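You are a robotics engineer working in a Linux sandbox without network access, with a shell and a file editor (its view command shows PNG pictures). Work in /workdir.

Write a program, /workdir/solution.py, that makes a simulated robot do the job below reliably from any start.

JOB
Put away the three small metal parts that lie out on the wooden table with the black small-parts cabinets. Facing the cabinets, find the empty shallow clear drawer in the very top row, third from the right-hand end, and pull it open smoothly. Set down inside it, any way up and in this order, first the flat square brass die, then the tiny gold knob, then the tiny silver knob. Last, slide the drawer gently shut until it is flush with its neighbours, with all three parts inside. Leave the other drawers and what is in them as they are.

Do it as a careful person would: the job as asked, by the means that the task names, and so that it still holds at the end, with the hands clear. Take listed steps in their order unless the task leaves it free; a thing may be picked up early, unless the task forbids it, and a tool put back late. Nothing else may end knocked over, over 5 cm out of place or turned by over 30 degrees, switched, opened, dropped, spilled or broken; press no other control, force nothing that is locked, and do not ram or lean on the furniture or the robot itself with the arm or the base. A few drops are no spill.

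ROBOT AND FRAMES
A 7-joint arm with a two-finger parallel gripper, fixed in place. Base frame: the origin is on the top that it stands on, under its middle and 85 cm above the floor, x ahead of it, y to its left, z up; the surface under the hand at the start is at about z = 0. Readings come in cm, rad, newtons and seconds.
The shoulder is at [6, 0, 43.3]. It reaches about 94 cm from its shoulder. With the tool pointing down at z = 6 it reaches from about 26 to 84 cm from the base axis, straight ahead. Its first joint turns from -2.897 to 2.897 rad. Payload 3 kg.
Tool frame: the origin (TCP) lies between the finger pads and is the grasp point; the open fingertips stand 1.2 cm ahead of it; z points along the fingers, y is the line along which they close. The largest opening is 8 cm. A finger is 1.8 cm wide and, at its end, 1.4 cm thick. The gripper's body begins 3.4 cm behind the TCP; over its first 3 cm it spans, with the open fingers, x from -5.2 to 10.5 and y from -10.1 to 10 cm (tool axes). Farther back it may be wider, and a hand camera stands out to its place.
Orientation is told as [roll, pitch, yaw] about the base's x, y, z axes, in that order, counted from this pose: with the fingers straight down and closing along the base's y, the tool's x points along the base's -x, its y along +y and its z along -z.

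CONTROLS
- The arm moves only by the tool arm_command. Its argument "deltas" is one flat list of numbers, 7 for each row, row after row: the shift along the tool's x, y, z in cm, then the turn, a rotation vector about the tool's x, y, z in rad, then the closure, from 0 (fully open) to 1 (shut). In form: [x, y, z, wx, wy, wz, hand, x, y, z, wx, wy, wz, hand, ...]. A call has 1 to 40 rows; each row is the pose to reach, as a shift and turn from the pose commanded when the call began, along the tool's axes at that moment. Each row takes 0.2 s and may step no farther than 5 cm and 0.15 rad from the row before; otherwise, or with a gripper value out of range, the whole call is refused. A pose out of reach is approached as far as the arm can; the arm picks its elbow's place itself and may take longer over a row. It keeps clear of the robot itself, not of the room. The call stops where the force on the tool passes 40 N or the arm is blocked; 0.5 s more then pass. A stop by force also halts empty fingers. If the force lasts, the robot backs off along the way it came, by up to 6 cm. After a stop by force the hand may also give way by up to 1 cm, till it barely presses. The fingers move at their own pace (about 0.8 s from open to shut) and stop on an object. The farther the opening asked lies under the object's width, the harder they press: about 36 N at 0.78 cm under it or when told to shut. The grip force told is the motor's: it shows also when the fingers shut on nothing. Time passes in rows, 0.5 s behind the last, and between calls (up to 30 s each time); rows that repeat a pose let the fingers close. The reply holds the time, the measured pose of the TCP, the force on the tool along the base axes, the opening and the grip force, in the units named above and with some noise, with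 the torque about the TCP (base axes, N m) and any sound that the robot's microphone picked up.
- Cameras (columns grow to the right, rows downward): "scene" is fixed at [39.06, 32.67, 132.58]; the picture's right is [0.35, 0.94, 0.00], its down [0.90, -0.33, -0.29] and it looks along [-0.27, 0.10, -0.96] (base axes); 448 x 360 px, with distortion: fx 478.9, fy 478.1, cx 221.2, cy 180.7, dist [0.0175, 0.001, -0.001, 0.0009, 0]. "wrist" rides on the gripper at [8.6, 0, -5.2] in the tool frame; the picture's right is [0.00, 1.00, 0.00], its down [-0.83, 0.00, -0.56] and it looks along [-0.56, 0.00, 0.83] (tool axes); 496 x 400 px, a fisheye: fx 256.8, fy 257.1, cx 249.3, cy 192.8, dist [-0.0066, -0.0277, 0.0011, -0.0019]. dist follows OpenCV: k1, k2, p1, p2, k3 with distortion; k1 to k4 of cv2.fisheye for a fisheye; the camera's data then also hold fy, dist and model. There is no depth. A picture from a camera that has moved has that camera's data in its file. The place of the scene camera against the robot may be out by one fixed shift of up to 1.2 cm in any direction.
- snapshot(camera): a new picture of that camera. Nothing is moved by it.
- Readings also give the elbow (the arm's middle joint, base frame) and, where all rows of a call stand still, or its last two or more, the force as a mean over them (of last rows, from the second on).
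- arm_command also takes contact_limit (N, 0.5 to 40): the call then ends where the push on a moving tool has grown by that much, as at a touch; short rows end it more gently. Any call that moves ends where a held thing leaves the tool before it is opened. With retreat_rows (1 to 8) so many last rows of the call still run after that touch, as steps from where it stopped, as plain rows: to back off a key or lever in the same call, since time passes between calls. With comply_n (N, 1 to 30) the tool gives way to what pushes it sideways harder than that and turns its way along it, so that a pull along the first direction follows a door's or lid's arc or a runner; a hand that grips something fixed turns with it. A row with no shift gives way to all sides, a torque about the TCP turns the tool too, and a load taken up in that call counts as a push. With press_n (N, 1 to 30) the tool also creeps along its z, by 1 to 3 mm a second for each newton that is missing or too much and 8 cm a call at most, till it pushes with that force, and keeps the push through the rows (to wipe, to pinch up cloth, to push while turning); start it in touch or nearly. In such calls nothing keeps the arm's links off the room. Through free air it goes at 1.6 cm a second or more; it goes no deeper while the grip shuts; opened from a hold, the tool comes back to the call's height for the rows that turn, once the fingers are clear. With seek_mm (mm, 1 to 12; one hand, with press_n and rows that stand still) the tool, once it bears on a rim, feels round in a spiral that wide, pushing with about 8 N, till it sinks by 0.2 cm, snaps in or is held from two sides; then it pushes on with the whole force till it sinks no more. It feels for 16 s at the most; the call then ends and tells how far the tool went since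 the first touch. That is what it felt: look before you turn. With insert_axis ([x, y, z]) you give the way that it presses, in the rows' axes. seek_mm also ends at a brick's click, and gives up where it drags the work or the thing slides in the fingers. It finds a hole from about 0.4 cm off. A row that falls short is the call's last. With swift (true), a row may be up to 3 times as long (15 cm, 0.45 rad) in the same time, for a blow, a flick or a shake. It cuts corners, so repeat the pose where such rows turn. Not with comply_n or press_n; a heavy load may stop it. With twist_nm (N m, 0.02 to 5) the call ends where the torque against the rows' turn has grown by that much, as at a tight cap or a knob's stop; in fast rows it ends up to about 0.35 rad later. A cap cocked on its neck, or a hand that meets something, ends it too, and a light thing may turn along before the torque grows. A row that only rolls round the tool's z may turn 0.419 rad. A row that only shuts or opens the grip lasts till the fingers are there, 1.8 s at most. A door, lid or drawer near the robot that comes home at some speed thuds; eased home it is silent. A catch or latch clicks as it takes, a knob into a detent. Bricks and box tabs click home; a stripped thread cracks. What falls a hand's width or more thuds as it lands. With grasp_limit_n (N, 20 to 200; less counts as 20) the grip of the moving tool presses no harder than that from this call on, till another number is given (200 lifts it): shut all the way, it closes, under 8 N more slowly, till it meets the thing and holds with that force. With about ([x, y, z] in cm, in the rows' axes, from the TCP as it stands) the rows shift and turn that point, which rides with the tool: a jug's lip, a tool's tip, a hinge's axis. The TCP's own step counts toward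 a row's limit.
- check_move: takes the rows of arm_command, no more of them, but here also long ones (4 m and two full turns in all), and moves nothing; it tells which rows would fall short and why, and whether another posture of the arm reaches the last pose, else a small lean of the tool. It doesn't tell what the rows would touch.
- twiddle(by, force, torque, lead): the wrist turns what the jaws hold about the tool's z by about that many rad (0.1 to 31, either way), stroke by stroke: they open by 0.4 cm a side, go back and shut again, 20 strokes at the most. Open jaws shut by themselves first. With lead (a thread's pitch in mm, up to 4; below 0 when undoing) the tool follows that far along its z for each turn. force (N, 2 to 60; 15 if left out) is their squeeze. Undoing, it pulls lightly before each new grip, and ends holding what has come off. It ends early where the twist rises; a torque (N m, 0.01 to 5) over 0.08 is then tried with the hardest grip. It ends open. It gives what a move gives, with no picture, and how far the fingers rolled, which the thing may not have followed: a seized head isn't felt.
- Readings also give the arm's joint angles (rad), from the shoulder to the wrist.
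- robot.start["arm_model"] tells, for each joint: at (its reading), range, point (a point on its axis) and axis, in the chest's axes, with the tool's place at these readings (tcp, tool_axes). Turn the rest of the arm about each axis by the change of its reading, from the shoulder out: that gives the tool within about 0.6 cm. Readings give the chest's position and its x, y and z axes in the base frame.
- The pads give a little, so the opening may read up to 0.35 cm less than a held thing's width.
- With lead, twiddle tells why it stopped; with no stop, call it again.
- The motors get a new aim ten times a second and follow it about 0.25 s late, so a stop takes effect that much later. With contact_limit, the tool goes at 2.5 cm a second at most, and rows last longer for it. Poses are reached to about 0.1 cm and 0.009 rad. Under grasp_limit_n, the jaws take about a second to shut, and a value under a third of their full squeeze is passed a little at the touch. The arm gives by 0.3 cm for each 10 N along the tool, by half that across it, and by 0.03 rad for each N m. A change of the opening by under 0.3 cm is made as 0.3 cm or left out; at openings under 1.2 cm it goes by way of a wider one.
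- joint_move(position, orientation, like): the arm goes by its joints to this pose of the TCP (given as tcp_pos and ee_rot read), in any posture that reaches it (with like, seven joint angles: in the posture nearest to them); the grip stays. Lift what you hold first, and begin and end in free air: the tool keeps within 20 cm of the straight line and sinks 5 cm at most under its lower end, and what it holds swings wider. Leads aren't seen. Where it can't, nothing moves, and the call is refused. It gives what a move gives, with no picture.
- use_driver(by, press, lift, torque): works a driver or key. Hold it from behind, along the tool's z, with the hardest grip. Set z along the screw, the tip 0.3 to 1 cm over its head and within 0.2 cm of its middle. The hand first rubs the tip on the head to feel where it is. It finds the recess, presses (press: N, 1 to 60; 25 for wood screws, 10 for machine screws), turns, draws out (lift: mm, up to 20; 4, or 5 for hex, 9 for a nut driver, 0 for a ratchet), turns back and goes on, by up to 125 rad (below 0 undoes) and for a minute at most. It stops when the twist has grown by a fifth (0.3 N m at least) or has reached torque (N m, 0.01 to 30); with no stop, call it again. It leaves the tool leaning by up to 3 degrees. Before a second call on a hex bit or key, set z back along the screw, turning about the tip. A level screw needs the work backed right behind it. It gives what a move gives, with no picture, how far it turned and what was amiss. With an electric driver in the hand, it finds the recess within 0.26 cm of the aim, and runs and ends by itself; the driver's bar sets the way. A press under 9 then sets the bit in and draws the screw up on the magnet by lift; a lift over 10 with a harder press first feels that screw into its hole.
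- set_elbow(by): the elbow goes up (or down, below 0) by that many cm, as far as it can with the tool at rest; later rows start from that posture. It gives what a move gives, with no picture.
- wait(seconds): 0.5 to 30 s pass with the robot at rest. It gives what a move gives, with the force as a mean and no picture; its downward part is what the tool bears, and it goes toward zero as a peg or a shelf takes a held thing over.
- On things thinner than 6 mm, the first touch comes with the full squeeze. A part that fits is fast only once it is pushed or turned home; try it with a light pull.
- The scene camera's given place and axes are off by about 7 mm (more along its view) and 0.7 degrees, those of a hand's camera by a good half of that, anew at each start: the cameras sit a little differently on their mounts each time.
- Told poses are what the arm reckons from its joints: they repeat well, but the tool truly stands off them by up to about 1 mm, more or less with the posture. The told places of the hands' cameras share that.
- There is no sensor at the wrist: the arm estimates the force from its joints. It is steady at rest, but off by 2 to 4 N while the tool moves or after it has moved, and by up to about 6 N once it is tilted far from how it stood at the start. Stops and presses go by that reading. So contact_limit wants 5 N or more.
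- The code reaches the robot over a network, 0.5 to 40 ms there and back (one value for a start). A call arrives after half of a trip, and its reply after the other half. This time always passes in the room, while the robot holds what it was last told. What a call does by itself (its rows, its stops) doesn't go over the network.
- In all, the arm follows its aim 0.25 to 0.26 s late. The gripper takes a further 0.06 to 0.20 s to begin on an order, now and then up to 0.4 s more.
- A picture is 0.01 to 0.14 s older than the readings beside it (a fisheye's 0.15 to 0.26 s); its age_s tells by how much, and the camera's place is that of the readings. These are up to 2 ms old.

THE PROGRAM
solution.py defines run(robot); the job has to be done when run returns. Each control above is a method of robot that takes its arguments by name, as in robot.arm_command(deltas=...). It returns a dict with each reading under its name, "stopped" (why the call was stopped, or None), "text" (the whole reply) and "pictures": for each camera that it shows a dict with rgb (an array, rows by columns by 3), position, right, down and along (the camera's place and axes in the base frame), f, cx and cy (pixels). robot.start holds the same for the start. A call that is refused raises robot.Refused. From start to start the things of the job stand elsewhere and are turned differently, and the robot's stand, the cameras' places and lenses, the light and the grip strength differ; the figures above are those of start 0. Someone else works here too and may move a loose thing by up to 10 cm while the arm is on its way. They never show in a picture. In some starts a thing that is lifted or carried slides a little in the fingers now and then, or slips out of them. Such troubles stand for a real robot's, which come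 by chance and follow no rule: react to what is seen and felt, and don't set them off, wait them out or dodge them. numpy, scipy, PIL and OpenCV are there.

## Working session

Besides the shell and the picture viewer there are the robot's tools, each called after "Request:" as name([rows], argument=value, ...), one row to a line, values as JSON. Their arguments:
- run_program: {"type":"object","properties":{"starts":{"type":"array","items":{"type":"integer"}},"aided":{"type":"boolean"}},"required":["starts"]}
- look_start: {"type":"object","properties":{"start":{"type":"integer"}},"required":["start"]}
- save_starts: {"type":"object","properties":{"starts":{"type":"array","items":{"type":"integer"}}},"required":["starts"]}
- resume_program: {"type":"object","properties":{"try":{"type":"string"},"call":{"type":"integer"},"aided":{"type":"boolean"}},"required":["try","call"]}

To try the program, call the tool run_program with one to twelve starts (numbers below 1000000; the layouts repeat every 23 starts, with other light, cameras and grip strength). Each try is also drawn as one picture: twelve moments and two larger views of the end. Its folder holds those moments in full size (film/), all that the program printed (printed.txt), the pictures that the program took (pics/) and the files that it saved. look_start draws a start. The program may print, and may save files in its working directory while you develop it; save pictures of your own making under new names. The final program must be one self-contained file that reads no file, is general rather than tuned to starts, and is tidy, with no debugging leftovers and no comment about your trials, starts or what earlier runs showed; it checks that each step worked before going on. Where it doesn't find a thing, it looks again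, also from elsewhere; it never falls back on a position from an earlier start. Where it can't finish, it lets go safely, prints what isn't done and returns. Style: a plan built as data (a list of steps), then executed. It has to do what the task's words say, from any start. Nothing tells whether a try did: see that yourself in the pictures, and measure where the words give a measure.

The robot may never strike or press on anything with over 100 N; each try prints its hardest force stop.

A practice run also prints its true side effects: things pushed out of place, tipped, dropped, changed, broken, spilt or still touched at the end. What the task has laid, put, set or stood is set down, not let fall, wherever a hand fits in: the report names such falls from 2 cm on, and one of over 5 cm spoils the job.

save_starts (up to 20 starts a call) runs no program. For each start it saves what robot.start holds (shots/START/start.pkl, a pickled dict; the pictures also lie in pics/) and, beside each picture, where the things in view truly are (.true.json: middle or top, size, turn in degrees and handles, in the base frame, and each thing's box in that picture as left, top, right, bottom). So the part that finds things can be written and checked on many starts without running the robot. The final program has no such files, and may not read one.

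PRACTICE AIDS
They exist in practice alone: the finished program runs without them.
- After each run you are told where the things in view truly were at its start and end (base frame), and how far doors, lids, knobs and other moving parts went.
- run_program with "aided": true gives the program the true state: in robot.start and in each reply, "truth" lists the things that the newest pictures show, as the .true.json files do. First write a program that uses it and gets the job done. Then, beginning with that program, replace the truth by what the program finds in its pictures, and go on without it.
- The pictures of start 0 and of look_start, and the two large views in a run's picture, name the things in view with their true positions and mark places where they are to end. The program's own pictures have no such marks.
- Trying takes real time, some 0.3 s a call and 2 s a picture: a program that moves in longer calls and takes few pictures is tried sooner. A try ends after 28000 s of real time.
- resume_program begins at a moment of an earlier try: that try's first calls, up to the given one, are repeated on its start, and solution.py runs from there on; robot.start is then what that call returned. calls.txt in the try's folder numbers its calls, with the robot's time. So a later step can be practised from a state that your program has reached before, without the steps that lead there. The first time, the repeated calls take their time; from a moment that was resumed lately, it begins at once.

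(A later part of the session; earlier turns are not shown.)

```bash
cd /workdir && cat src/h_job.py
```

```text
# ---------------------------------------------------------------- the job

# Places of the hand camera in the cabinet frame: eye, target, and what may be at the picture's top.
FRONT_VIEWS = [((14, -22, 55), (5, 0, 42), (UP, UP - RIGHT)),
               ((14, -24, 40), (4, 0, 34), (-RIGHT, RIGHT, UP - RIGHT))]
TABLE_VIEWS = [((12, -17, 38), (9, -7, 8), (-RIGHT, -RIGHT - INWARD, INWARD)),
               ((8, -27, 36), (6, -25, 0), (-INWARD, -INWARD - RIGHT, RIGHT - INWARD)),
               ((20, -32, 30), (11, -30, 0), (-RIGHT, -RIGHT - INWARD, INWARD - RIGHT))]
SPARE_VIEWS = [((14, -38, 34), (14, -32, 0), (INWARD, RIGHT, INWARD - RIGHT)),
               ((-6, -30, 30), (-14, -28, 0), (-RIGHT, INWARD, -INWARD)),
               ((-16, -16, 34), (-24, -12, 0), (-RIGHT, -INWARD, INWARD))]
STRADDLE = 6.8              # opening of the fingers round the drawer's tab
DRAWER_SPOTS = {"die": 5.3, "gold": 10.6, "silver": 8.5}
NAMES = {"die": "brass die", "gold": "gold knob", "silver": "silver knob"}

# A part in the hand: the grasp and the TCP's height with which it rests on the table, and its
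# middle in the tool's axes.
Hold = collections.namedtuple("Hold", "part grasp height offset")


class Job:
    def __init__(self, robot):
        self.robot = robot
        self.arm = Arm(robot)
        self.cabinet = None
        self.mount = np.zeros(6)
        self.shots = []         # hand pictures that show the drawers' fronts
        self.overviews = []     # views of the whole table
        self.seen = {}          # the parts on the table, as they were last seen
        self.clues = {}         # where to look first for a part that is not in `seen`
        self.stowed = []
        self.held = None
        self.inspection = None  # the posture for looking into the drawer
        self.contents = None    # how the drawer's floor last looked from there

    # ----- looking

    def use_frame(self, cabinet):
        self.cabinet = self.arm.planner.cabinet = cabinet

    def look_from(self, eye, target, tops):
        """A hand picture and the posture that it was taken in, or None if the place is out of reach."""
        frame = self.cabinet
        options = [(0.4 * i, [viewpoint(frame.to_base(eye), frame.to_base(target), frame.axes @ top)], None)
                   for i, top in enumerate(tops)]
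        if self.arm.take_up(options, self.arm.planner.margin):
            return self.arm.snapshot(), self.arm.q
        return None

    def table_view(self, shot, q):
        return TableView(Picture(shot, self.mount), q, self.cabinet)

    def refit(self):
        cabinet, mount, agreeing = locate_exactly(self.cabinet, self.shots, self.mount)
        print("refit", cabinet.pose, mount, agreeing)  # DEBUG
        if agreeing >= 40:
            self.use_frame(cabinet)
            self.mount = mount
        return agreeing >= 40

    def find_cabinets(self):
        arm = self.arm
        views = [(Picture(self.robot.start["pictures"][camera]), arm.q) for camera in ("scene", "wrist")]
        for swing in (0.7, -1.4, None):
            cabinet, gain = locate_roughly(views)
            if gain > 0.15:
                break
            if swing is None:
                raise Trouble("the cabinets are not in sight")
            arm.glide(arm.position + 3 * UP, turn(swing * UP) @ arm.axes, contact_limit=10)
            views = [(Picture(arm.snapshot(camera)), arm.q) for camera in ("scene", "wrist")]
        arm.planner = Planner(cabinet, self.seen)
        self.use_frame(cabinet)
        arm.set_fingers(8)
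        for place in FRONT_VIEWS:
            look = self.look_from(*place)
            if look:
                self.shots.append(look[0])
                views.append((Picture(look[0]), look[1]))
                self.use_frame(locate_roughly(views[1:])[0])
                arm.planner.margin = 2.5
        if not self.shots:
            raise Trouble("the cabinets' front cannot be looked at")

    def survey(self):
        """Look the table over; the same pictures fix the cabinets' place and the camera's mount."""
        looks = []
        for count, place in enumerate(TABLE_VIEWS + SPARE_VIEWS, 1):
            look = self.look_from(*place)
            if look:
                looks.append(look)
                self.shots.append(look[0])
            if count >= len(TABLE_VIEWS) and looks and self.refit():
                break
        else:
            raise Trouble("the grid of drawers is not recognised")
        self.overviews = [self.table_view(*look) for look in looks]
        for kind in NAMES:
            self.record(spot(self.overviews, kind, self.taken_places(kind), 0.3))
        print("seen", self.seen)  # DEBUG

    def record(self, part):
        if part:
            self.seen[part.kind] = part
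        return part

    def taken_places(self, kind):
        """Places where another part lies that could be mistaken for this one."""
        return [(part.centre, 3.3 if other == "die" else 1.4) for other, part in self.seen.items()
                if other not in (kind, "silver")]

    def peek(self, point, heading):
        """A place from which the hand camera sees a point under the stand's rim."""
        ahead = turn(np.radians(heading) * UP)[:, 0]
        eye, target = self.cabinet.to_local([point - 24 * ahead + 18.5 * UP, point - 13 * ahead])
        return eye, target, [ahead @ self.cabinet.axes]

    def lookouts(self, clue):
        """Places to seek a part from, beginning with a close look at the clue."""
        under_stand = [self.peek(np.array([x, y, 0]), heading)
                       for x, y, heading in ((9, 12, 180), (10, -5, 180), (2, -10, 90), (2, 17, 270))]
        places = TABLE_VIEWS[1:] + under_stand + SPARE_VIEWS + TABLE_VIEWS[:1]
        if clue is None:
            return places
        clue = clue * (1, 1, 0)
        depths = [PLATE[1, 0] - clue[0], clue[1] - PLATE[0, 1], PLATE[1, 1] - clue[1]]
        if min(depths) > -4:
            return [self.peek(clue, RIM_HEADINGS[np.argmin(depths)])] + places
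        x, y, _ = target = self.cabinet.to_local(clue)
        return [((x, min(y, -14), 28), target, (-RIGHT, -INWARD, INWARD))] + places

    def locate(self, kind):
        """A part's pose on the table. One that has not been seen is sought from one place after another."""
        if kind in self.seen:
            return self.seen[kind]
        if kind != "die" and not self.stowed:
            self.locate("die")  # or a corner of it might be taken for a knob
        self.arm.set_fingers(8)
        views = []
        for place in self.lookouts(self.clues.pop(kind, None)):
            look = self.look_from(*place)
            if look:
                views.append(self.table_view(*look))
                if self.record(spot(views[-1:], kind, self.taken_places(kind), 0.35)):
                    print("found", len(views), self.seen[kind])  # DEBUG
                    return self.seen[kind]
        if not views or not self.record(spot(views, kind, self.taken_places(kind), 0.15)):
            raise Trouble("the %s is nowhere in sight" % NAMES[kind])
        print("found faintly", self.seen[kind])  # DEBUG
        return self.seen[kind]

    def look_again(self, kind):
        self.clues[kind] = self.seen.pop(kind).centre
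        return self.locate(kind)

    def drawer_gained(self):
        """Look into the drawer, and tell whether it shows something that it did not show last time."""
        arm, before = self.arm, self.contents
        arm.set_fingers(max(arm.width, 4))
        if self.inspection is None or not arm.travel(self.inspection):
            ways = [((0, -4.9, 63.5), tool_axes(270, 0)), ((0, -4.9, 66), tool_axes(270, 15)),
                    ((4, -6, 64), tool_axes(180, 15))]
            if not arm.take_up([(2 * i, self.cabinet.poses([way]), None) for i, way in enumerate(ways)]):
                raise Trouble("the drawer cannot be looked into")
            self.inspection = arm.q
        self.contents = drawer_floor(Picture(arm.snapshot(), self.mount), self.cabinet)
        print("changed", before is not None and changed_area(before, self.contents))  # DEBUG
        return before is not None and changed_area(before, self.contents) > 0.3

    # ----- the drawer

    def front_pose(self, pitch, out):
        """The fingertips astride the tab and touching the front of a drawer that stands `out` cm out."""
        angle = np.radians(pitch)
        reach = FINGER_TIP * np.cos(angle) + FINGER_HALF * np.sin(angle)
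        height = TAB_HEIGHT + 0.6 * np.sin(angle)
        return self.cabinet.poses([((0, -reach - out, height), tool_axes(90, 90 - pitch))])[0]

    def face_drawer(self, begin, end):
        """Stand before the drawer's front so that it can be slid from `begin` to `end`. Gives the pitch."""
        options = []
        for pitch in (20, 30, 45, 55):
            (first, axes), (last, _) = self.front_pose(pitch, begin), self.front_pose(pitch, end)
            poses = [(p, axes) for p in (first - 6.5 * axes[:, 2], first, last, last - 6.5 * axes[:, 2])]
            options.append((0.015 * abs(pitch - 20), poses, pitch))
        reached = self.arm.take_up(options)
        if not reached:
            raise Trouble("the drawer is out of reach")
        return reached[1]

    def feel_front(self, pitch):
        """Creep on until the drawer's front stops the fingertips. Gives how far out it stands."""
        arm = self.arm
        for _ in range(3):
            arm.glide(*self.front_pose(pitch, -0.7), speed=0.4, contact_limit=7)
            out = (self.front_pose(pitch, 0)[0] - arm.position) @ self.cabinet.axes[:, 1]
            print("feel", out, arm.stopped, arm.force)  # DEBUG
            if arm.stopped and out < 0.45:
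                break
        return out

    def open_drawer(self):
        arm = self.arm
        if arm.planner.drawer_out:
            self.shut_drawer()
        arm.set_fingers(8)
        pitch = self.face_drawer(0, DRAWER_TRAVEL)
        self.shots.append(arm.snapshot())
        self.refit()
        arm.closure = 1 - STRADDLE / 8
        arm.glide(*self.front_pose(pitch, 2.4))
        if not arm.glide(*self.front_pose(pitch, 0.55), speed=2, contact_limit=8):
            raise Trouble("the fingers do not fit round the drawer's tab")
        out = self.feel_front(pitch)
        if abs(out) > 0.6:
            raise Trouble("the drawer's front is not where it was seen")
        self.use_frame(self.cabinet.shifted(-out * INWARD))
        arm.glide(*self.front_pose(pitch, 0.2), speed=1)
        before = arm.position
        arm.set_fingers(0, grasp_limit_n=40)
        print("tab", arm.width, arm.force @ self.cabinet.axes, self.cabinet.to_local(arm.position))  # DEBUG
        if abs(arm.width - TAB_WIDTH) > 0.45:
            raise Trouble("the drawer's tab is not in the grip")
        # The grip has drawn the hand to the tab's true middle; the aim follows, so as not to pull askew.
        sideways = self.cabinet.axes[:, 0]
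        arm.glide(arm.position + (arm.position - before) @ sideways * sideways)
        self.use_frame(self.cabinet.shifted(self.cabinet.to_local(arm.position) * RIGHT))
        arm.planner.drawer_out = True
        pulled = arm.glide(*self.front_pose(pitch, DRAWER_TRAVEL + 0.2), speed=3.5, eased=True)
        print("pulled", arm.width, arm.force @ self.cabinet.axes, self.cabinet.to_local(arm.position))  # DEBUG
        if not pulled or abs(arm.width - TAB_WIDTH) > 0.45:
            raise Trouble("the drawer did not come out")
        arm.set_fingers(STRADDLE)
        arm.glide(arm.position - 6.5 * arm.axes[:, 2], eased=True)
        self.drawer_gained()

    def shut_drawer(self):
        arm = self.arm
        arm.set_fingers(STRADDLE)
        pitch = self.face_drawer(DRAWER_TRAVEL, 0)
        arm.glide(*self.front_pose(pitch, DRAWER_TRAVEL + 2.4))
        arm.glide(*self.front_pose(pitch, DRAWER_TRAVEL + 0.3), speed=2, contact_limit=10)
        if not arm.glide(*self.front_pose(pitch, 0.9), speed=3, eased=True) and arm.stopped:
            raise Trouble("the drawer is stuck")
        out = self.feel_front(pitch)
        arm.glide(*self.front_pose(pitch, max(out, 0) + 2.2), speed=3)
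        arm.glide(arm.position - 7 * arm.axes[:, 2])
        if out > 0.2:
            raise Trouble("the drawer stands out by %.1f cm" % out)
        arm.planner.drawer_out = False

    # ----- taking parts up and setting them down

    def options_for(self, part, grasps, least_gap=0.3):
        others = [other for other in self.seen.values() if other.kind != part.kind]
        return grasp_options(part, grasps, self.cabinet, others, least_gap)

    def pick_up(self, kind, grasps_for):
        """Go to the part, look at it closely and lift it. Tells whether it is in the hand."""
        arm = self.arm
        arm.set_fingers(8)
        for _ in range(4):
            expected = self.seen[kind]
            reached = arm.take_up(self.options_for(expected, grasps_for(expected)))
            if not reached:
                return False
            view = self.table_view(arm.snapshot(), arm.q)
            self.clues[kind] = self.seen.pop(kind).centre
            part, grasp = self.record(spot([view], kind, self.taken_places(kind), 0.3)), reached[1]
            print("close", grasp, part)  # DEBUG
            if part is None:
                return False
            if abs(part.centre[2] - expected.centre[2]) > 0.1:
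                continue
            twist = 0 if part.angle is None else (part.angle - expected.angle + 45) % 90 - 45
            if kind == "die" or grasp.tilt < LOW_TILT:
                grasp = grasp._replace(heading=grasp.heading + twist)
            if (np.linalg.norm(part.centre - expected.centre) < 1.3 and abs(twist) < 12
                    and self.options_for(part, [(0, grasp)], 0.24)):
                break
        else:
            return False
        sweep = part.centre * (1, 1, 0) + np.outer([-3.5, -2.9, 2.9, 3.5], tool_axes(grasp.heading, 0)[:, 1])
        look, passing, (position, axes) = grasp_poses(part, grasp, 0.25 if view.bare(sweep) else 0.45)
        self.clues[kind] = self.seen.pop(kind).centre
        arm.closure = 1 - APPROACH_OPENING[kind] / 8
        arm.glide(*passing, eased=True)
        if arm.glide(position, axes, speed=2, contact_limit=8):
            arm.set_fingers(0, grasp_limit_n=200)
        print("grip", arm.width, arm.stopped, arm.position, position)  # DEBUG
        low, high = HELD_WIDTH[kind]
        if low < arm.width < high and arm.closure == 1:
            self.held = Hold(part, grasp, arm.position[2], (part.centre - arm.position) @ arm.axes)
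        else:
            arm.set_fingers(APPROACH_OPENING[kind])
        arm.glide(*passing, speed=4, eased=True)
        arm.glide(*look, eased=True)
        print("lift", arm.width, arm.stopped)  # DEBUG
        return self.holding()

    def holding(self):
        """Whether the part that was taken is still in the hand."""
        if self.held and self.arm.dropped():
            print("dropped at", self.arm.position)  # DEBUG
            self.clues[self.held.part.kind] = self.arm.position
            self.held = None
        return self.held is not None

    def lower(self, position, axes):
        """Take the held part down until it bears on something. A touch high up is tried again."""
        arm = self.arm
        arm.glide(position + 2.5 * UP, axes, speed=2.5, contact_limit=7)
        for _ in range(2):
            if self.holding() and arm.position[2] > position[2] + 1.2:
                arm.glide(position, axes, speed=0.8, contact_limit=6)
        print("lowered", arm.position - position, arm.width, arm.stopped)  # DEBUG

    def release(self, opening):
        self.arm.set_fingers(opening)
        self.held = None

    def put_on_table(self):
        """Set the held part down on a free place in the open, the way that its hold tells."""
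        arm, held = self.arm, self.held
        axes = tool_axes(0, held.grasp.tilt, held.grasp.skew)
        position = -axes @ held.offset * (1, 1, 0) + held.height * UP
        moves = [(position + lift * UP, axes) for lift in (6, 0)]
        places = self.cabinet.to_base(list(itertools.product(range(-40, 24, 4), range(-30, -15, 4), [0])))
        places = [place for place in places if 30 < np.linalg.norm(place) < 60
                  and all(np.linalg.norm(place - part.centre) > 9 for part in self.seen.values())
                  and all(view.bare(place + np.c_[4 * circle(8), np.zeros(8)]) for view in self.overviews)]
        places.sort(key=lambda place: np.linalg.norm(place - arm.position))
        options = []
        for (rank, place), heading in itertools.product(enumerate(places[:12:2]), np.arange(8) * np.pi / 4):
            poses = Frame(*place[:2], heading).poses(moves)
            if path_gap(poses, 6, self.cabinet, self.seen.values()) > 1:
                twist = np.linalg.norm(rotvec_of(arm.axes.T @ poses[0][1]))
                options.append((0.4 * rank + 0.5 * twist, poses, place))
        reached = arm.take_up(options)
        if not self.holding():
            return
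        if not reached:
            raise Trouble("there is no free place on the table for the %s" % NAMES[held.part.kind])
        (above, down), self.clues[held.part.kind] = reached
        self.lower(*down)
        self.release(APPROACH_OPENING[held.part.kind])
        arm.glide(*above, eased=True)

    # ----- parts under the robot's stand

    def make_rake(self):
        """Take the die so that it sticks out past the fingertips; for that it is first stood on its edge."""
        for _ in range(4):
            if on_edge(self.locate("die")):
                if self.pick_up("die", rake_grasps):
                    self.held = self.held._replace(grasp=Grasp(0, 60), height=3.3)
                    return True
            elif self.pick_up("die", low_grasps):
                tilt = self.held.grasp.tilt - 90
                height = DIE_HALF + 0.05 - (tool_axes(0, tilt) @ self.held.offset)[2]
                self.held = self.held._replace(grasp=Grasp(0, tilt), height=height)
                self.put_on_table()
        return False

    def rake_out(self, kind, press):
        arm, knob = self.arm, self.seen[kind]
        if not self.make_rake():
            return
        others = [part for part in self.seen.values() if part is not knob]
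        reached = arm.take_up(rake_options(knob, press, self.cabinet, others))
        print("rake", reached and reached[0][3])  # DEBUG
        if reached and self.holding():
            for pose, speed in zip(reached[0][1:], (6, 2, 0.6, 2.5, 4, 6)):
                arm.glide(*pose, speed=speed)
                print("  at", arm.position, pose[0], arm.force)  # DEBUG
        if self.holding():
            self.put_on_table()

    def within_reach(self, part):
        return bool(self.options_for(part, usual_grasps(part)))

    def bring_out(self, kind):
        """See to it that a part can be gripped from above; one under the stand's rim is moved into the open."""
        pinches = strokes = 0
        while not (self.within_reach(self.locate(kind)) or self.within_reach(self.look_again(kind))):
            part = self.seen[kind]
            if pinches < 2 and self.options_for(part, low_grasps(part)):
                pinches += 1
                if self.pick_up(kind, low_grasps):
                    self.put_on_table()
            elif strokes < 4 and kind != "die" and not self.stowed and rake_options(part, 0, self.cabinet, []):
                strokes += 1
                self.rake_out(kind, 0.08 * strokes - 0.04)
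            else:
                raise Trouble("the %s lies out of the hand's reach" % NAMES[kind])

    # ----- into the drawer

    def drop_off_options(self):
        """Poses above and in the drawer. The die lies across it, and the fingers close along it."""
        kind, lean = self.held.part.kind, np.sin(np.radians(self.held.grasp.tilt))
        depth = DRAWER_SPOTS[kind]
        if kind == "die":
            ways = [(0, (0, -depth, 56.4), tool_axes(180, 0, -4)), (0.2, (0, -depth, 56.4), tool_axes(0, 0, 4))]
        else:
            ways = [(0, (0, -depth - 0.7 * lean, 55.8), tool_axes(270, 0)),
                    (0.8, (0, -depth + 0.7 * lean, 56.1), tool_axes(90, 0))]
        return [(cost, self.cabinet.poses([(place + 9 * UP, axes), (place, axes)]), None)
                for cost, place, axes in ways]

    def put_in_drawer(self):
        """Carry the held part to the drawer and set it down there."""
        arm = self.arm
        reached = arm.take_up(self.drop_off_options())
        print("carried", arm.width, arm.stopped)  # DEBUG
        if not self.holding():
            return
        if not reached:
            raise Trouble("there is no way to carry the %s to the drawer" % NAMES[self.held.part.kind])
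        above, down = reached[0]
        self.lower(*down)
        if not self.holding() or arm.position[2] < down[0][2] + 1.9:
            self.release(max(arm.width + 0.7, 2.1))
        arm.glide(*above, eased=True)
        if self.holding():
            self.put_on_table()

    def put_away(self, kind):
        for _ in range(6):
            self.bring_out(kind)
            if self.pick_up(kind, usual_grasps):
                self.put_in_drawer()
                if self.drawer_gained():
                    self.stowed.append(kind)
                    return
        raise Trouble("the %s could not be got into the drawer" % NAMES[kind])

    def let_go(self):
        """Leave the hand empty and clear of whatever it was at."""
        arm = self.arm
        try:
            if self.holding():
                self.put_on_table()
            elif arm.planner:
                arm.set_fingers(min(arm.width + 1.2, 8))
                arm.glide(arm.position - 6 * arm.axes[:, 2], contact_limit=10)
        except (Trouble, self.robot.Refused) as trouble:
            print("The hand could not be freed: %s." % trouble)


Step = collections.namedtuple("Step", "name action arguments tries")

PLAN = [
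    Step("find the cabinets", Job.find_cabinets, (), 1),
    Step("look the table over", Job.survey, (), 2),
    Step("make sure that the gold knob is within reach", Job.bring_out, ("gold",), 2),
    Step("make sure that the silver knob is within reach", Job.bring_out, ("silver",), 2),
    Step("pull the drawer open", Job.open_drawer, (), 3),
    Step("put the brass die into the drawer", Job.put_away, ("die",), 2),
    Step("put the gold knob into the drawer", Job.put_away, ("gold",), 2),
    Step("put the silver knob into the drawer", Job.put_away, ("silver",), 2),
    Step("slide the drawer shut", Job.shut_drawer, (), 3),
]


def run(robot):
    job = Job(robot)
    for done, step in enumerate(PLAN):
        for _ in range(step.tries):
            try:
                step.action(job, *step.arguments)
                break
            except (Trouble, robot.Refused) as trouble:
                print("Could not %s: %s." % (step.name, trouble))
                job.let_go()
        else:
            print("Not done: %s." % "; ".join(left.name for left in PLAN[done:]))
            return
    print("The three parts are in the drawer, and it is shut.")
```

```bash
cd /workdir && cat src/f_parts.py src/g_grasp.py
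```

```text
# ---------------------------------------------------------------- finding the parts

DIE_HALF, DIE_THICKNESS = 2.0, 1.2
KNOB_RADIUS, BALL_HEIGHT = 0.75, 1.45
YELLOWNESS = {"die": 1, "gold": 1, "silver": -1}

# `centre` is the middle of the die or of a knob's ball. `angle` is the direction of a level
# side of the die, the direction of a lying knob's foot, or None for a standing knob.
Part = collections.namedtuple("Part", "kind centre angle score")


def on_edge(part):
    return part.kind == "die" and part.centre[2] > DIE_THICKNESS


def circle(count):
    angles = np.arange(count) * 2 * np.pi / count
    return np.c_[np.cos(angles), np.sin(angles)]


def disc(centre, normal, radius):
    first = unit(np.cross(normal, (0.3, 0.5, 0.1)))
    return centre + radius * circle(20) @ np.array([first, np.cross(normal, first)])


def solids(part, eye):
    """Point sets whose outlines together make the outline of the part as seen from `eye`."""
    if part.kind == "die":
        sides = (DIE_HALF, DIE_THICKNESS / 2, DIE_HALF) if on_edge(part) else (DIE_HALF, DIE_HALF, DIE_THICKNESS / 2)
        corners = np.array(list(itertools.product((-1, 1), repeat=3))) * sides
        return [part.centre + corners @ turn(np.radians(part.angle) * UP).T]
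    foot = -UP if part.angle is None else turn(np.radians(part.angle) * UP)[:, 0]
    return [disc(part.centre, unit(part.centre - eye), KNOB_RADIUS),
            np.vstack([disc(part.centre + depth * foot, foot, radius) for depth, radius in ((1.45, 0.7), (1.2, 0.66))])]


def read_pixels(image, pixels):
    flat = pixels.reshape(-1, pixels.shape[-2], 2).astype(np.float32)
    values = [cv2.remap(image, part[..., 0], part[..., 1], cv2.INTER_LINEAR, borderMode=cv2.BORDER_REPLICATE)
              for part in np.array_split(flat, len(flat) // 30000 + 1)]
    return np.concatenate(values).reshape(pixels.shape[:-1] + image.shape[2:])


class TableView:
    """A hand picture of the table, in terms of how each pixel differs from the wood.

    `looks` holds two channels: yellowness beyond that of equally bright wood, and brightness.
    """

    def __init__(self, picture, q, cabinet):
        self.picture, self.q, self.cabinet = picture, q, cabinet
        rgb = cv2.GaussianBlur(picture.rgb.astype(np.float32), (0, 0), 0.7)
        light = rgb[..., :2].mean(2)
        yellow = (light - rgb[..., 2]) / (light + 12)
        pixels = np.indices(light.shape[::-1]).T[::2, ::2]
        table = self.sees(picture.at_height(pixels.reshape(-1, 2), 0.0)).reshape(pixels.shape[:2])
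        self.table = cv2.resize(table.astype(np.float32), light.shape[::-1])
        x, y = pixels[table].T
        tint = np.median(yellow)
        if len(x) > 200:
            wood = np.c_[light[y, x], yellow[y, x]][yellow[y, x] > 0.6 * np.percentile(yellow[y, x], 70)]
            curve = [np.median(group, 0) for group in np.array_split(wood[wood[:, 0].argsort()], 8)]
            tint = np.interp(light, *np.transpose(curve))
        self.looks = np.dstack([(yellow - tint) / 0.25, np.log(light + 12) / 0.9]).astype(np.float32)

    def on_table(self, points):
        inside = box_distance(self.cabinet.to_local(points)[..., :2], TABLE[0, :2], TABLE[1, :2] * (1, 0)) < -0.3
        return inside & (np.hypot(points[..., 0], points[..., 1]) > POSTS[0][2])

    def sees(self, points):
        """Whether points are in plain view, with the table behind them."""
        eye = self.picture.position
        behind = eye + (points - eye) * eye[2] / (eye[2] - points[:, 2:])
        seen = self.on_table(behind) & self.picture.shows(self.picture.project(points))
        seen[seen] = self.picture.past_robot(points[seen], self.q)
        return seen

    def standing_out(self, kind, centres):
        """How much a patch at each centre differs, as that part would, from nearly all of a ring around it."""
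        if kind == "die":
            inner, outer = (self.picture.project(centres[:, None] + np.c_[ring, np.zeros(len(ring))])
                            for ring in (np.vstack([1.5 * circle(5), 0.6 * circle(7)]), 3.9 * circle(12)))
        else:
            pixels = self.picture.project(centres)[:, None]
            scale = self.picture.focal[0] / np.linalg.norm(centres - self.picture.position, axis=1)[:, None, None]
            inner = pixels + scale * np.vstack([0.5 * circle(8), 0.25 * circle(4)])
            outer = pixels + scale * 1.9 * circle(12)
        patch = np.median(read_pixels(self.looks, inner), 1)[:, None]
        yellow, light = np.moveaxis(patch - read_pixels(cv2.blur(self.looks, (3, 3)), outer), -1, 0)
        sign = YELLOWNESS[kind]
        contrast = np.maximum(sign * yellow, 0) + 0.5 * abs(light) * (sign * patch[..., 0] > 0.15)
        backed = read_pixels(self.table, outer) > 0.5
        lowest = np.sort(np.where(backed, contrast, 9), 1)
        return np.where(backed.sum(1) > 8, lowest[:, 1:4].mean(1), lowest[:, :3].mean(1) * (backed.sum(1) > 4))

    def bare(self, points):
        """Whether the table is bare wood at all of these points that are in view."""
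        points = points[self.sees(points)]
        return not len(points) or self.picture.sample(self.looks, points[None])[0, :, 0].min() > -0.25

    def matched(self, part, reach):
        """The part shifted by up to `reach` to where its outline has the most contrast."""
        picture = self.picture
        scale = picture.focal[0] / np.linalg.norm(part.centre - picture.position)
        hulls = [cv2.convexHull(picture.project(solid).astype(np.float32))[:, 0]
                 for solid in solids(part, picture.position)]
        inner, outer = [], []
        for hull in hulls:
            loop = np.vstack([hull, hull[:1]])
            run = np.r_[0, np.linalg.norm(np.diff(loop, axis=0), axis=1).cumsum()]
            marks = np.linspace(0, run[-1], 36 if part.kind == "die" else 24, endpoint=False)
            before, after = (np.transpose([np.interp((marks + d) % run[-1], run, side) for side in loop.T])
                             for d in (-0.5, 0.5))
            outward = unit(after - before) @ [[0, -1], [1, 0]] * (1.2 + 0.05 * scale)
            for point, step in zip((before + after) / 2, outward):
                if all(cv2.pointPolygonTest(other, (point + step).tolist(), True) < -1 for other in hulls):
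                    inner.append(point - step)
                    outer.append(point + step)
        offsets = np.linspace(-reach, reach, 25) * scale
        shifts = np.stack(np.meshgrid(offsets, offsets), -1).reshape(-1, 1, 2)
        step = read_pixels(self.looks, inner + shifts) - read_pixels(self.looks, outer + shifts)
        yellow = YELLOWNESS[part.kind] * step[..., 0]
        score = np.tanh(np.maximum(yellow, -0.3 * yellow) + 0.8 * abs(step[..., 1])).mean(1)
        pixel = picture.project(part.centre) + shifts[score.argmax(), 0]
        return part._replace(centre=picture.at_height(pixel, part.centre[2]), score=score.max())

    def fit(self, kind, near):
        """The exact pose of a part that shows near a point."""
        pixel = self.picture.project(near)
        if kind == "die":
            guesses = ([(DIE_THICKNESS / 2, angle) for angle in range(0, 90, 6)]
                       + [(DIE_HALF, angle) for angle in range(0, 180, 9)])
        else:
            guesses = [(BALL_HEIGHT, None)] + [(KNOB_RADIUS, angle) for angle in range(0, 360, 20)]
        fits = [self.matched(Part(kind, self.picture.at_height(pixel, z), angle, 0), 2.0 if kind == "die" else 1.5)
                for z, angle in guesses]
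        best = max(fits, key=lambda part: part.score * (1.08 if part.angle is None else 1))
        angles = [None] if best.angle is None else best.angle + np.arange(-5, 6) * (1 if kind == "die" else 3)
        return max((self.matched(best._replace(angle=angle), 0.25) for angle in angles), key=lambda part: part.score)


def sightings(views, kind):
    """The likeliest places of a part on the table, as (strength, point), over all views that show them."""
    height, step = (1.0, 0.5) if kind == "die" else (BALL_HEIGHT, 0.3)
    xs, ys = np.arange(TABLE[0, 0], TABLE[1, 0], step), np.arange(TABLE[0, 1], -1, step)
    grid = views[0].cabinet.to_base(np.stack(np.meshgrid(xs, ys, [height]), -1).reshape(-1, 3))
    total, weight = np.zeros((2, len(grid)))
    for view in views:
        distance = np.linalg.norm(grid - view.picture.position, axis=1)
        seen = distance < 60
        seen[seen] = view.sees(grid[seen])
        if seen.any():
            score = np.zeros(len(grid))
            score[seen] = view.standing_out(kind, grid[seen])
            share = seen * np.minimum(2, (35 / distance) ** 2)
            total += share * np.minimum(ndimage.maximum_filter(score.reshape(len(ys), -1), 3).ravel(), 1.5)
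            weight += share
    strength = ndimage.uniform_filter((total / (weight + 0.3)).reshape(len(ys), -1), 3).ravel()
    found = []
    for _ in range(5):
        best = strength.argmax()
        found.append((strength[best], grid[best]))
        strength = strength * (np.linalg.norm(grid - grid[best], axis=1) > 2.5)
    return found


def spot(views, kind, ignored, least):
    """The best-supported pose of a part in these views, leaving out the (point, radius) in `ignored`."""
    best = None
    for strength, point in sightings(views, kind):
        showing = [view for view in views if view.sees(point[None])[0]]
        if strength < least or not showing or any(np.linalg.norm((point - p)[:2]) < r for p, r in ignored):
            continue
        part = max((view.fit(kind, point) for view in showing), key=lambda part: part.score)
        if part.score > 0.5 and strength * part.score > least:
            least, best = strength * part.score, part
    return best


def drawer_floor(picture, cabinet):
    """The floor of the open drawer as an image with pixels of 1 mm."""
    grid = np.stack(np.meshgrid(np.arange(-4, 4, 0.1), np.arange(-DRAWER_TRAVEL, -0.5, 0.1), [DRAWER_FLOOR + 0.9]), -1)
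    rgb = cv2.GaussianBlur(picture.rgb.astype(np.float32), (0, 0), 1.0)
    return picture.sample(rgb, cabinet.to_base(grid[:, :, 0]))


def changed_area(before, after):
    """The area (cm2) of the largest patch in which two images of the drawer's floor clearly differ."""
    after = after * np.median((before + 10) / (after + 10), (0, 1)).astype(np.float32)
    near = np.ones((3, 3), np.uint8)
    excess = np.maximum(after - cv2.dilate(before, near), cv2.erode(before, near) - after).max(2)
    changed = ndimage.binary_opening(excess > 0.12 * np.median(before) + 2, iterations=1)
    labels, _ = ndimage.label(ndimage.binary_dilation(changed, iterations=3))
    return 0.01 * np.bincount(labels[changed], minlength=1).max()


# ---------------------------------------------------------------- grasps

FINGER_TIP, FINGER_HALF = 1.2, 0.9
APPROACH_OPENING = {"die": 6.2, "gold": 3.8, "silver": 3.8}
HELD_WIDTH = {"die": (3.5, 4.4), "gold": (0.8, 2.4), "silver": (0.8, 2.4)}
LOW_TILT = 50               # from this tilt on, the hand comes in level instead of from above
RIM_HEADINGS = (180, 90, 270)
RAKE_LEAN, RAKE_HEIGHT = 15, 4.48

# `reach` is how far from the TCP the middle of a knob's ball, or of the die on its edge, is held.
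Grasp = collections.namedtuple("Grasp", "heading tilt skew reach", defaults=(0, 0.5))


def shell(*sections):
    """Points on a solid that runs through rectangles given as (z, x from, x to, y from, y to)."""
    points = []
    for a, b in zip(sections, sections[1:]):
        for z, x0, x1, y0, y1 in np.linspace(a, b, int(abs(a[0] - b[0]) / 0.5) + 2):
            points += [(x, y, z) for x in (x0, x1) for y in np.linspace(y0, y1, int((y1 - y0) / 0.6) + 2)]
            points += [(x, y, z) for y in (y0, y1) for x in np.linspace(x0, x1, int((x1 - x0) / 0.6) + 2)]
    return np.array(points)


FINGER = shell((1.2, -0.9, 0.9, 0, 1.3), (-0.8, -0.9, 0.9, 0, 1.5), (-2.4, -1.05, 1.05, 0.5, 2.5),
               (-3.7, -1.05, 1.05, 0.5, 2.6))
HAND_BODY = np.vstack([
    shell((-3.6, -1.9, 1.9, -9.5, 9.4), (-4.5, -2.1, 2.1, -10.1, 10), (-8.5, -2.2, 2.2, -9.8, 9.3),
          (-10.4, -3.0, 3.0, -9.6, 9.0)),
    shell((-4.5, -5.25, -2.8, -1.6, 1.6), (-8, -5.25, -2.8, -1.6, 1.6)),
    shell((0, -1.35, 1.35, -1.55, 1.35), (-2.6, -1.35, 1.35, -1.55, 1.35)) @ turn([0, 0.593, 0]) + HAND_CAMERA])


def finger_points(opening):
    finger = FINGER + (0, opening / 2, 0)
    return np.vstack([finger, finger * (1, -1, 1)])


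def hand_gap(pose, opening, cabinet, others):
    """The least gap between the hand and the robot's stand, the cabinets or other parts."""
    points = np.vstack([HAND_BODY, finger_points(opening)]) @ pose[1].T + pose[0]
    gaps = [stand_distance(points), -cabinet.to_local(points)[:, 1] - 0.4]
    gaps += [np.linalg.norm(points - part.centre, axis=1) - (3.2 if part.kind == "die" else 1.5) for part in others]
    return min(gap.min() for gap in gaps)


def path_gap(poses, opening, cabinet, others):
    path = poses[:1] + [pose for leg in zip(poses, poses[1:]) for pose in poses_between(*leg, 3.0, 0.3)]
    return min(hand_gap(pose, opening, cabinet, others) for pose in path)


def grasp_poses(part, grasp, floor=0.25):
    """Tool poses to look at a part from, to pass, and to take it with the fingertips above `floor`.

    Parts are taken near the fingertips, so that they reach down to the drawer's floor.
    """
    axes = tool_axes(*grasp[:3])
    lean = np.sin(np.radians(grasp.tilt))
    ahead = turn(np.radians(grasp.heading) * UP)[:, 0]
    lowest = max(floor - (finger_points(APPROACH_OPENING[part.kind]) @ axes[2]).min(),
                 floor - 0.1 - (HAND_BODY @ axes[2]).min())
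    if on_edge(part):
        position = part.centre + grasp.reach * UP
    elif part.kind == "die":
        position = (part.centre - 2.0 * lean * ahead) * (1, 1, 0) + (lowest + 0.25 * (grasp.tilt < 10)) * UP
    else:
        position = part.centre - grasp.reach * axes[:, 2]
        position[2] = max(position[2], lowest)
    if grasp.tilt >= LOW_TILT:
        look, passing = 4.5 * UP - 13 * ahead, 0.5 * UP - 4 * ahead
    else:
        look = 2.5 * lean * UP - 7 * axes[:, 2]
        passing = 0.4 * look
    return [(position + offset, axes) for offset in (look, passing, 0)]


def usual_grasps(part):
    """Grasps from above that suit setting the part down in the drawer, as (cost, grasp)."""
    if on_edge(part):
        return [(0, Grasp(part.angle + side, tilt, 0, 1.5)) for side in (90, 270) for tilt in (25, 35)]
    inward = np.degrees(np.arctan2(-part.centre[1], 6 - part.centre[0]))
    headings = inward + np.arange(0, 360, 22.5) if part.angle is None else part.angle + np.arange(0, 360, 90)
    tilts = {33: 0, 20: 0.4, 45: 0.4, 0: 0.9} if part.kind == "die" else {0: 0, 18: 0.3, 33: 0.6, 48: 0.9}
    return [(cost + 0.2 * (1 - np.cos(np.radians(heading - inward))), Grasp(heading, tilt))
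            for heading in headings for tilt, cost in tilts.items()]


def low_grasps(part):
    """Nearly level grasps, which reach under the rim of the robot's stand, as (cost, grasp)."""
    if part.kind == "die":
        return [(0, Grasp(part.angle + side, 55)) for side in range(0, 360, 90) if not on_edge(part)]
    grasps = itertools.product(RIM_HEADINGS, (50, 54, 56), (0, -10, 10, -15, 15), (0.5, 0.7, 0.9))
    return [(0, Grasp(*grasp)) for grasp in grasps]


def rake_grasps(die):
    """Grasps by the top of the die on its edge."""
    return [(0, Grasp(die.angle + side, RAKE_LEAN, 0, DIE_HALF + 0.3)) for side in (90, 270)]


def grasp_options(part, grasps, cabinet, others, least_gap=0.3):
    """Those of the (cost, grasp) for which the hand has room, as (cost, poses, grasp)."""
    options, opening = [], APPROACH_OPENING[part.kind]
    for cost, grasp in grasps:
        poses = grasp_poses(part, grasp)
        if part.kind != "die":
            across, _, ahead = (part.centre - poses[-1][0]) @ poses[-1][1]
            on_pad = min(FINGER_TIP - ahead, FINGER_HALF - abs(across))
            if on_pad < 0.1:
                continue
            cost += 4 * max(0.45 - on_pad, 0)
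        if hand_gap(poses[-1], opening, cabinet, others) > least_gap:
            gap = path_gap(poses, opening, cabinet, others)
            if gap > least_gap:
                options.append((cost + 0.5 * max(1.8 - gap, 0), poses, grasp))
    return options


def rake_options(knob, press, cabinet, others):
    """Strokes that pass the die over a knob, lower its far edge behind the ball and draw back.

    The die slopes down ahead of the fingers, and its underside comes `press` below the ball's skin.
    """
    options, drop = [], RAKE_HEIGHT - knob.centre[2]
    for heading, behind in itertools.product(RIM_HEADINGS, np.arange(2.3, 3.9, 0.05)):
        slope = np.arccos((DIE_THICKNESS / 2 + KNOB_RADIUS - press) / np.hypot(drop, behind)) - np.arctan2(behind, drop)
        level, hooked = tool_axes(0, 80), tool_axes(0, min(90 + RAKE_LEAN - np.degrees(slope), 79.6 - 14 * press))
        poses = Frame(*knob.centre[:2], np.radians(heading)).poses([
            ((-19, 0, 11), level), ((-8, 0, 5), level), ((-behind - 0.2, 0, 4.9), level),
            ((-behind, 0, RAKE_HEIGHT), hooked), ((-behind - 8, 0, RAKE_HEIGHT), hooked),
            ((-behind - 7.7, 0, 6.2), level), ((-19, 0, 11), level)])
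        if hand_gap(poses[3], 4, cabinet, others) > 0.36 and path_gap(poses, 4, cabinet, others) > 0.3:
            options.append((3 * behind, poses, None))
    return options
```

```bash
cd /workdir && cat src/d_cam.py src/e_cabinet.py dev/dbg.py dev/mk.sh dev/log.sh dev/show.py; sed -n 215,245p runs/027_start20/calls.txt | cut -c1-260
```

```text
# ---------------------------------------------------------------- cameras

class Picture:
    """A picture with the camera that took it. `mount` corrects the camera's told place and axes."""

    def __init__(self, data, mount=np.zeros(6)):
        self.data = data
        self.rgb = data["rgb"]
        told = np.array([data["right"], data["down"], data["along"]], float)
        self.position = np.array(data["position"], float) + mount[:3] @ told
        self.axes = turn(mount[3:]) @ told
        self.focal = np.array([data["f"], data.get("fy", data["f"])])
        self.centre = np.array([data["cx"], data["cy"]])
        self.dist = np.array(data.get("dist", np.zeros(5)), float)
        self.fisheye = data.get("model") == "fisheye"

    def bend(self, angle):
        k, a = self.dist, angle * angle
        return 1 + a * (k[0] + a * (k[1] + a * (k[2] + a * k[3])))

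    def project(self, points):
        p = (np.asarray(points, float) - self.position) @ self.axes.T
        if self.fisheye:
            r = np.hypot(p[..., 0], p[..., 1]) + 1e-9
            angle = np.minimum(np.arctan2(r, p[..., 2]), 1.45)
            flat = p[..., :2] * (angle * self.bend(angle) / r)[..., None]
        else:
            x, y = np.moveaxis(np.clip(p[..., :2] / np.maximum(p[..., 2:], 1e-3), -1.5, 1.5), -1, 0)
            k1, k2, p1, p2, k3 = self.dist
            r = x * x + y * y
            g = 1 + r * (k1 + r * (k2 + r * k3))
            flat = np.stack([x * g + 2 * p1 * x * y + p2 * (r + 2 * x * x),
                             y * g + p1 * (r + 2 * y * y) + 2 * p2 * x * y], -1)
        return flat * self.focal + self.centre

    def rays(self, pixels):
        flat = (np.asarray(pixels, float) - self.centre) / self.focal
        if self.fisheye:
            r = np.linalg.norm(flat, axis=-1, keepdims=True) + 1e-9
            angle = r
            for _ in range(10):
                angle = r / self.bend(angle)
            return np.concatenate([flat * np.sin(angle) / r, np.cos(angle)], -1) @ self.axes
        flat = cv2.undistortPoints(flat.reshape(-1, 1, 2), np.eye(3), self.dist).reshape(flat.shape)
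        return unit(np.concatenate([flat, np.ones(flat.shape[:-1] + (1,))], -1)) @ self.axes

    def at_height(self, pixels, z):
        rays = self.rays(pixels)
        return self.position + rays * (z - self.position[2]) / np.minimum(rays[..., 2:], -1e-3)

    def sample(self, image, points):
        """Values of an image of this picture's size where a grid of points shows in it."""
        pixels = self.project(points).astype(np.float32)
        return cv2.remap(image, pixels[..., 0], pixels[..., 1], cv2.INTER_LINEAR)

    def shows(self, pixels):
        """Whether pixels lie in the picture, clear of the fisheye's rim and of the open hand."""
        x, y = pixels[..., 0], pixels[..., 1]
        height, width = self.rgb.shape[:2]
        inside = (x > 3) & (y > 3) & (x < width - 4) & (y < height - 4)
        if not self.fisheye:
            return inside
        side = abs(x - self.centre[0])
        y = y - self.centre[1]
        return inside & (np.hypot(side, y) < 245) & (y < 150 - side ** 2 / 1100) & ((y < 45) | (side < 65))

    def past_robot(self, points, q):
        """Whether the lines of sight to points miss the arm and its stand."""
        rays, distance = unit(points - self.position), np.linalg.norm(points - self.position, axis=1)
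        keep = ARM_BALLS if self.fisheye else slice(None)
        offset = ball_centres(q)[keep] - self.position
        along = rays @ offset.T
        arm = (along > 0) & ((offset ** 2).sum(1) - along ** 2 < (BALL_RADIUS[keep] + 1) ** 2)
        free = ~(arm & (along < distance[:, None])).any(1)
        posts = [np.array([[x - r, y - r, foot], [x + r, y + r, top]]) for x, y, r, foot, top in POSTS[1:]]
        for box in [PLATE + [[-0.4], [0.4]]] + posts:
            free &= box_entry(self.position, rays, *box)[0] > distance
        return free


HAND_CAMERA = np.array([8.6, -0.1, -5.2])
HAND_CAMERA_AXES = np.array([[0, 1, 0], [-0.829, 0, -0.559], [-0.559, 0, 0.829]])


def viewpoint(eye, target, upward):
    """The tool pose that puts the hand camera at `eye`, facing `target`, with `upward` at the top."""
    along = unit(target - eye)
    right = unit(np.cross(along, upward))
    axes = np.array([right, np.cross(along, right), along]).T @ unit(HAND_CAMERA_AXES)
    return eye - axes @ HAND_CAMERA, axes


# ---------------------------------------------------------------- finding the cabinets

# Odds of a dark, a wooden and a grey pixel on: the background, the table, a cabinet's shell, its front.
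SURFACE_ODDS = np.log([[0.15, 0.08, 0.77], [0.05, 0.87, 0.08], [0.92, 0.03, 0.05], [0.20, 0.10, 0.70]])


def sorted_pixels(picture, q):
    """Rays of a spread of pixels off the robot, and whether each is dark (0), wooden (1) or grey (2)."""
    height, width = picture.rgb.shape[:2]
    pixels = np.stack(np.meshgrid(np.arange(4, width, 5), np.arange(4, height, 5)), -1).reshape(-1, 2)
    pixels = pixels[picture.shows(pixels)]
    rays = picture.rays(pixels)
    free = picture.past_robot(picture.position + 500 * rays, q)
    pixels, rays = pixels[free], rays[free]
    colour = cv2.blur(picture.rgb.astype(np.float32), (5, 5))[pixels[:, 1], pixels[:, 0]] + 4
    light = colour.mean(1) / np.percentile(colour.mean(1), 85)
    warmth = np.log(colour[:, 0] / colour[:, 2])
    wooden = warmth > np.percentile(warmth[light > 0.6], 15) + 0.2
    return rays, np.where(light < 0.27, 0, np.where(wooden, 1, 2))


def locate_roughly(views):
    """The cabinet frame that explains the pictures best, and how much better than no furniture."""
    rng = np.random.default_rng(0)
    samples = []
    for picture, q in views:
        rays, kinds = sorted_pixels(picture, q)
        order = rng.permutation(len(kinds))
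        gain = (SURFACE_ODDS - SURFACE_ODDS[0])[:, kinds[order]]
        samples.append((picture.position, rays[order].astype(np.float32), gain))

    def fit(yaw, stands, count):
        """Mean gain in odds for each place of the robot's base in the cabinet frame."""
        axes, total = turn([0, 0, yaw]), 0
        for position, rays, gain in samples:
            origin = (position @ axes + np.c_[stands, np.zeros(len(stands))])[:, None]
            local = rays[:count] @ axes
            surface = np.isfinite(box_entry(origin, local, TABLE[0] * (1, 1, 0.1), TABLE[1])[0]).astype(int)
            nearest = np.inf
            for box in CABINETS:
                distance, face = box_entry(origin, local, *box)
                surface = np.where(distance < nearest, 2 + (face == 1), surface)
                nearest = np.minimum(nearest, distance)
            total = total + gain[surface, np.arange(len(local))].mean(1)
        return total / len(samples)

    stands = np.array(list(itertools.product(np.arange(-65, 31, 5.0), np.arange(-42, -17, 8.0))))
    trials = []
    for yaw in np.arange(0, 2 * np.pi, 0.13):
        gains = fit(yaw, stands, 500)
        trials.append((gains.max(), *stands[gains.argmax()], yaw * 40))
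    fits = [minimize(lambda x: -fit(x[2] / 40, x[None, :2], 6000)[0], guess[1:], method="Nelder-Mead",
                     options={"initial_simplex": guess[1:] + 3 * np.eye(4, 3), "xatol": 0.1, "fatol": 1e-3})
            for guess in sorted(trials)[-3:]]
    best = min(fits, key=lambda result: result.fun)
    yaw = best.x[2] / 40
    x, y, _ = -turn([0, 0, yaw]) @ (*best.x[:2], 0)
    return Frame(x, y, yaw), -best.fun


def find_bars(picture, cabinet, reach):
    """Where pieces of the dark bars between the drawers show: (pixel, point on the bar, its direction)."""
    across, found = np.array([1.0, 0, 0]), []
    pieces = ([((x, BAR_DEPTH, z), across, UP, 1.6) for x in UPRIGHT_BARS for z in ROWS]
              + [((x, BAR_DEPTH, z), UP, across, 2.8) for z in LEVEL_BARS for x in COLUMNS])
    grey = picture.rgb.astype(np.float32).mean(2)
    eye = cabinet.to_local(picture.position)
    offsets = np.arange(-reach - 1.2, reach + 1.21, 0.05)
    for point, normal, along, half in pieces:
        point = np.array(point)
        grid = cabinet.to_base(point + offsets[:, None] * normal + np.linspace(-half, half, 13)[:, None, None] * along)
        pixels = picture.project(grid)
        if not picture.shows(pixels).all() or np.linalg.norm(pixels[6, 20] - pixels[6, 0]) < 3:
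            continue
        profile = picture.sample(grey, grid).mean(0)
        k = 24 + profile[24:-24].argmin()
        sides = [profile[k::-1], profile[k:]]
        light = [np.percentile(side, 80) for side in sides]
        if profile[k] > 0.7 * min(light):
            continue
        edges = []
        for side, level in zip(sides, profile[k] + 0.55 * (np.array(light) - profile[k])):
            i = np.argmax(side > level)
            edges.append(0.05 * np.interp(level, side[i - 1:i + 1], [i - 1, i]))
        if not 0.5 < sum(edges) < 1.9:
            continue
        offset = offsets[k] + (edges[1] - edges[0]) / 2
        if along is UP:  # the drawers' sides show through their fronts and shift the bar toward the viewer
            offset -= 0.14 * np.tanh((eye[0] - point[0]) / -eye[1] / 0.08)
        found.append((picture.project(cabinet.to_base(point + offset * normal)), point, along))
    return found


def locate_exactly(cabinet, shots, mount):
    """Fit the cabinet frame and the hand camera's mount to the bars seen in several hand pictures.

    Returns both, and the number of bar pieces that agree with the fit.
    """
    x = np.r_[cabinet.pose, mount]
    for reach in (2.0, 1.0, 0.6):
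        seen = [(shot, find_bars(Picture(shot, x[3:]), Frame(*x[:3]), reach)) for shot in shots]
        seen = [(shot, *map(np.array, zip(*bars))) for shot, bars in seen if bars]
        if not seen:
            return cabinet, mount, 0

        def misses(x):
            frame, parts = Frame(*x[:3]), []
            for shot, pixels, points, directions in seen:
                picture = Picture(shot, x[3:])
                planes = unit(np.cross(frame.to_base(points) - picture.position, directions @ frame.axes.T))
                parts.append((planes * picture.rays(pixels)).sum(1) * picture.focal[0])
            return np.concatenate(parts + [x[3:6] * 1.5, x[6:] * 60])

        fit = least_squares(misses, x, loss="soft_l1", f_scale=0.4)
        x = fit.x
    return Frame(*x[:3]), x[3:], int((abs(fit.fun[:-6]) < 0.8).sum())


np.set_printoptions(precision=2, suppress=True, linewidth=200)
_print = print
_log = []
def print(*a):
    _log.append(" ".join(str(x) for x in a))
    open("log.txt", "w").write("\n".join(_log) + "\n")
    if _log[-1].startswith(("Could not", "Not done", "The ")): _print(_log[-1])
_snap = Arm.snapshot
def _snapshot(self, camera="wrist"):
    import pickle
    shot = _snap(self, camera)
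    _shots.append((shot, self.q, self.width, len(_log)))
    pickle.dump(_shots, open("shots.pkl", "wb"))
    return shot
_shots = []
Arm.snapshot = _snapshot
_note = Arm.note
def _note2(self, reply):
    _note(self, reply)
    if self.stopped: print("  !", reply.get("clock"), self.stopped, self.position, self.width)
    if "heard" in reply.get("text", "") or "sound" in reply.get("text", ""): print("  ~", reply.get("clock"), [l for l in reply["text"].split("\n") if "heard" in l or "sound" in l])
Arm.note = _note2
#!/bin/bash
# debug build: prints go to log.txt
cd /workdir
( cat src/*.py; cat dev/dbg.py ) > solution.py
python3 -m py_compile solution.py
#!/bin/bash
for d in "$@"; do echo "== $d"; sed -e 's/stopped in row [0-9]*: the force on the tool changed by as much as was asked; the commanded pose now lies on the row.s line, as far along as the tool got/TOUCH/g; s/np\.\(float\|int\)[0-9]*//g; s/Part(kind=//g; s/array//g; s/centre=//g; s/\([0-9]\.[0-9][0-9]\)[0-9]*/\1/g' /workdir/runs/$d/log.txt | grep -v "^  ! .*TOUCH" | cut -c1-260; done
import sys; sys.path.insert(0,'/workdir/dev')
from lib import *
run=sys.argv[1]; S=pickle.load(open(f'/workdir/runs/{run}/shots.pkl','rb'))
idx=eval(sys.argv[2]) if len(sys.argv)>2 else range(len(S))
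L=[]
for i in idx:
    im=S[i][0]['rgb'].copy(); cv2.putText(im,str(i%len(S)),(5,20),0,0.7,(255,255,0),2); L.append(im)
save('/tmp/s.png',sheet(L,int(sys.argv[3]) if len(sys.argv)>3 else 3)); print(len(S))
215 334.1 s snapshot
216 335.4 s arm_command
217 337.1 s joint_move
218 338.6 s joint_move
219 339.6 s wait
220 339.6 s snapshot
221 341.5 s arm_command
222 343.6 s arm_command
223 344.9 s arm_command
224 346.6 s arm_command
225 348.4 s arm_command
226 350.7 s joint_move
227 352.1 s joint_move
228 353.9 s joint_move
229 355.4 s joint_move
230 356.1 s joint_move
231 356.8 s joint_move
232 360.1 s arm_command
233 363.8 s arm_command
234 365.0 s arm_command
235 367.9 s arm_command
236 369.0 s arm_command
237 370.5 s joint_move
238 371.9 s joint_move
239 373.4 s joint_move
240 374.8 s joint_move
241 375.8 s wait
242 375.9 s snapshot
243 377.4 s arm_command
244 379.6 s joint_move
245 381.0 s joint_move
```

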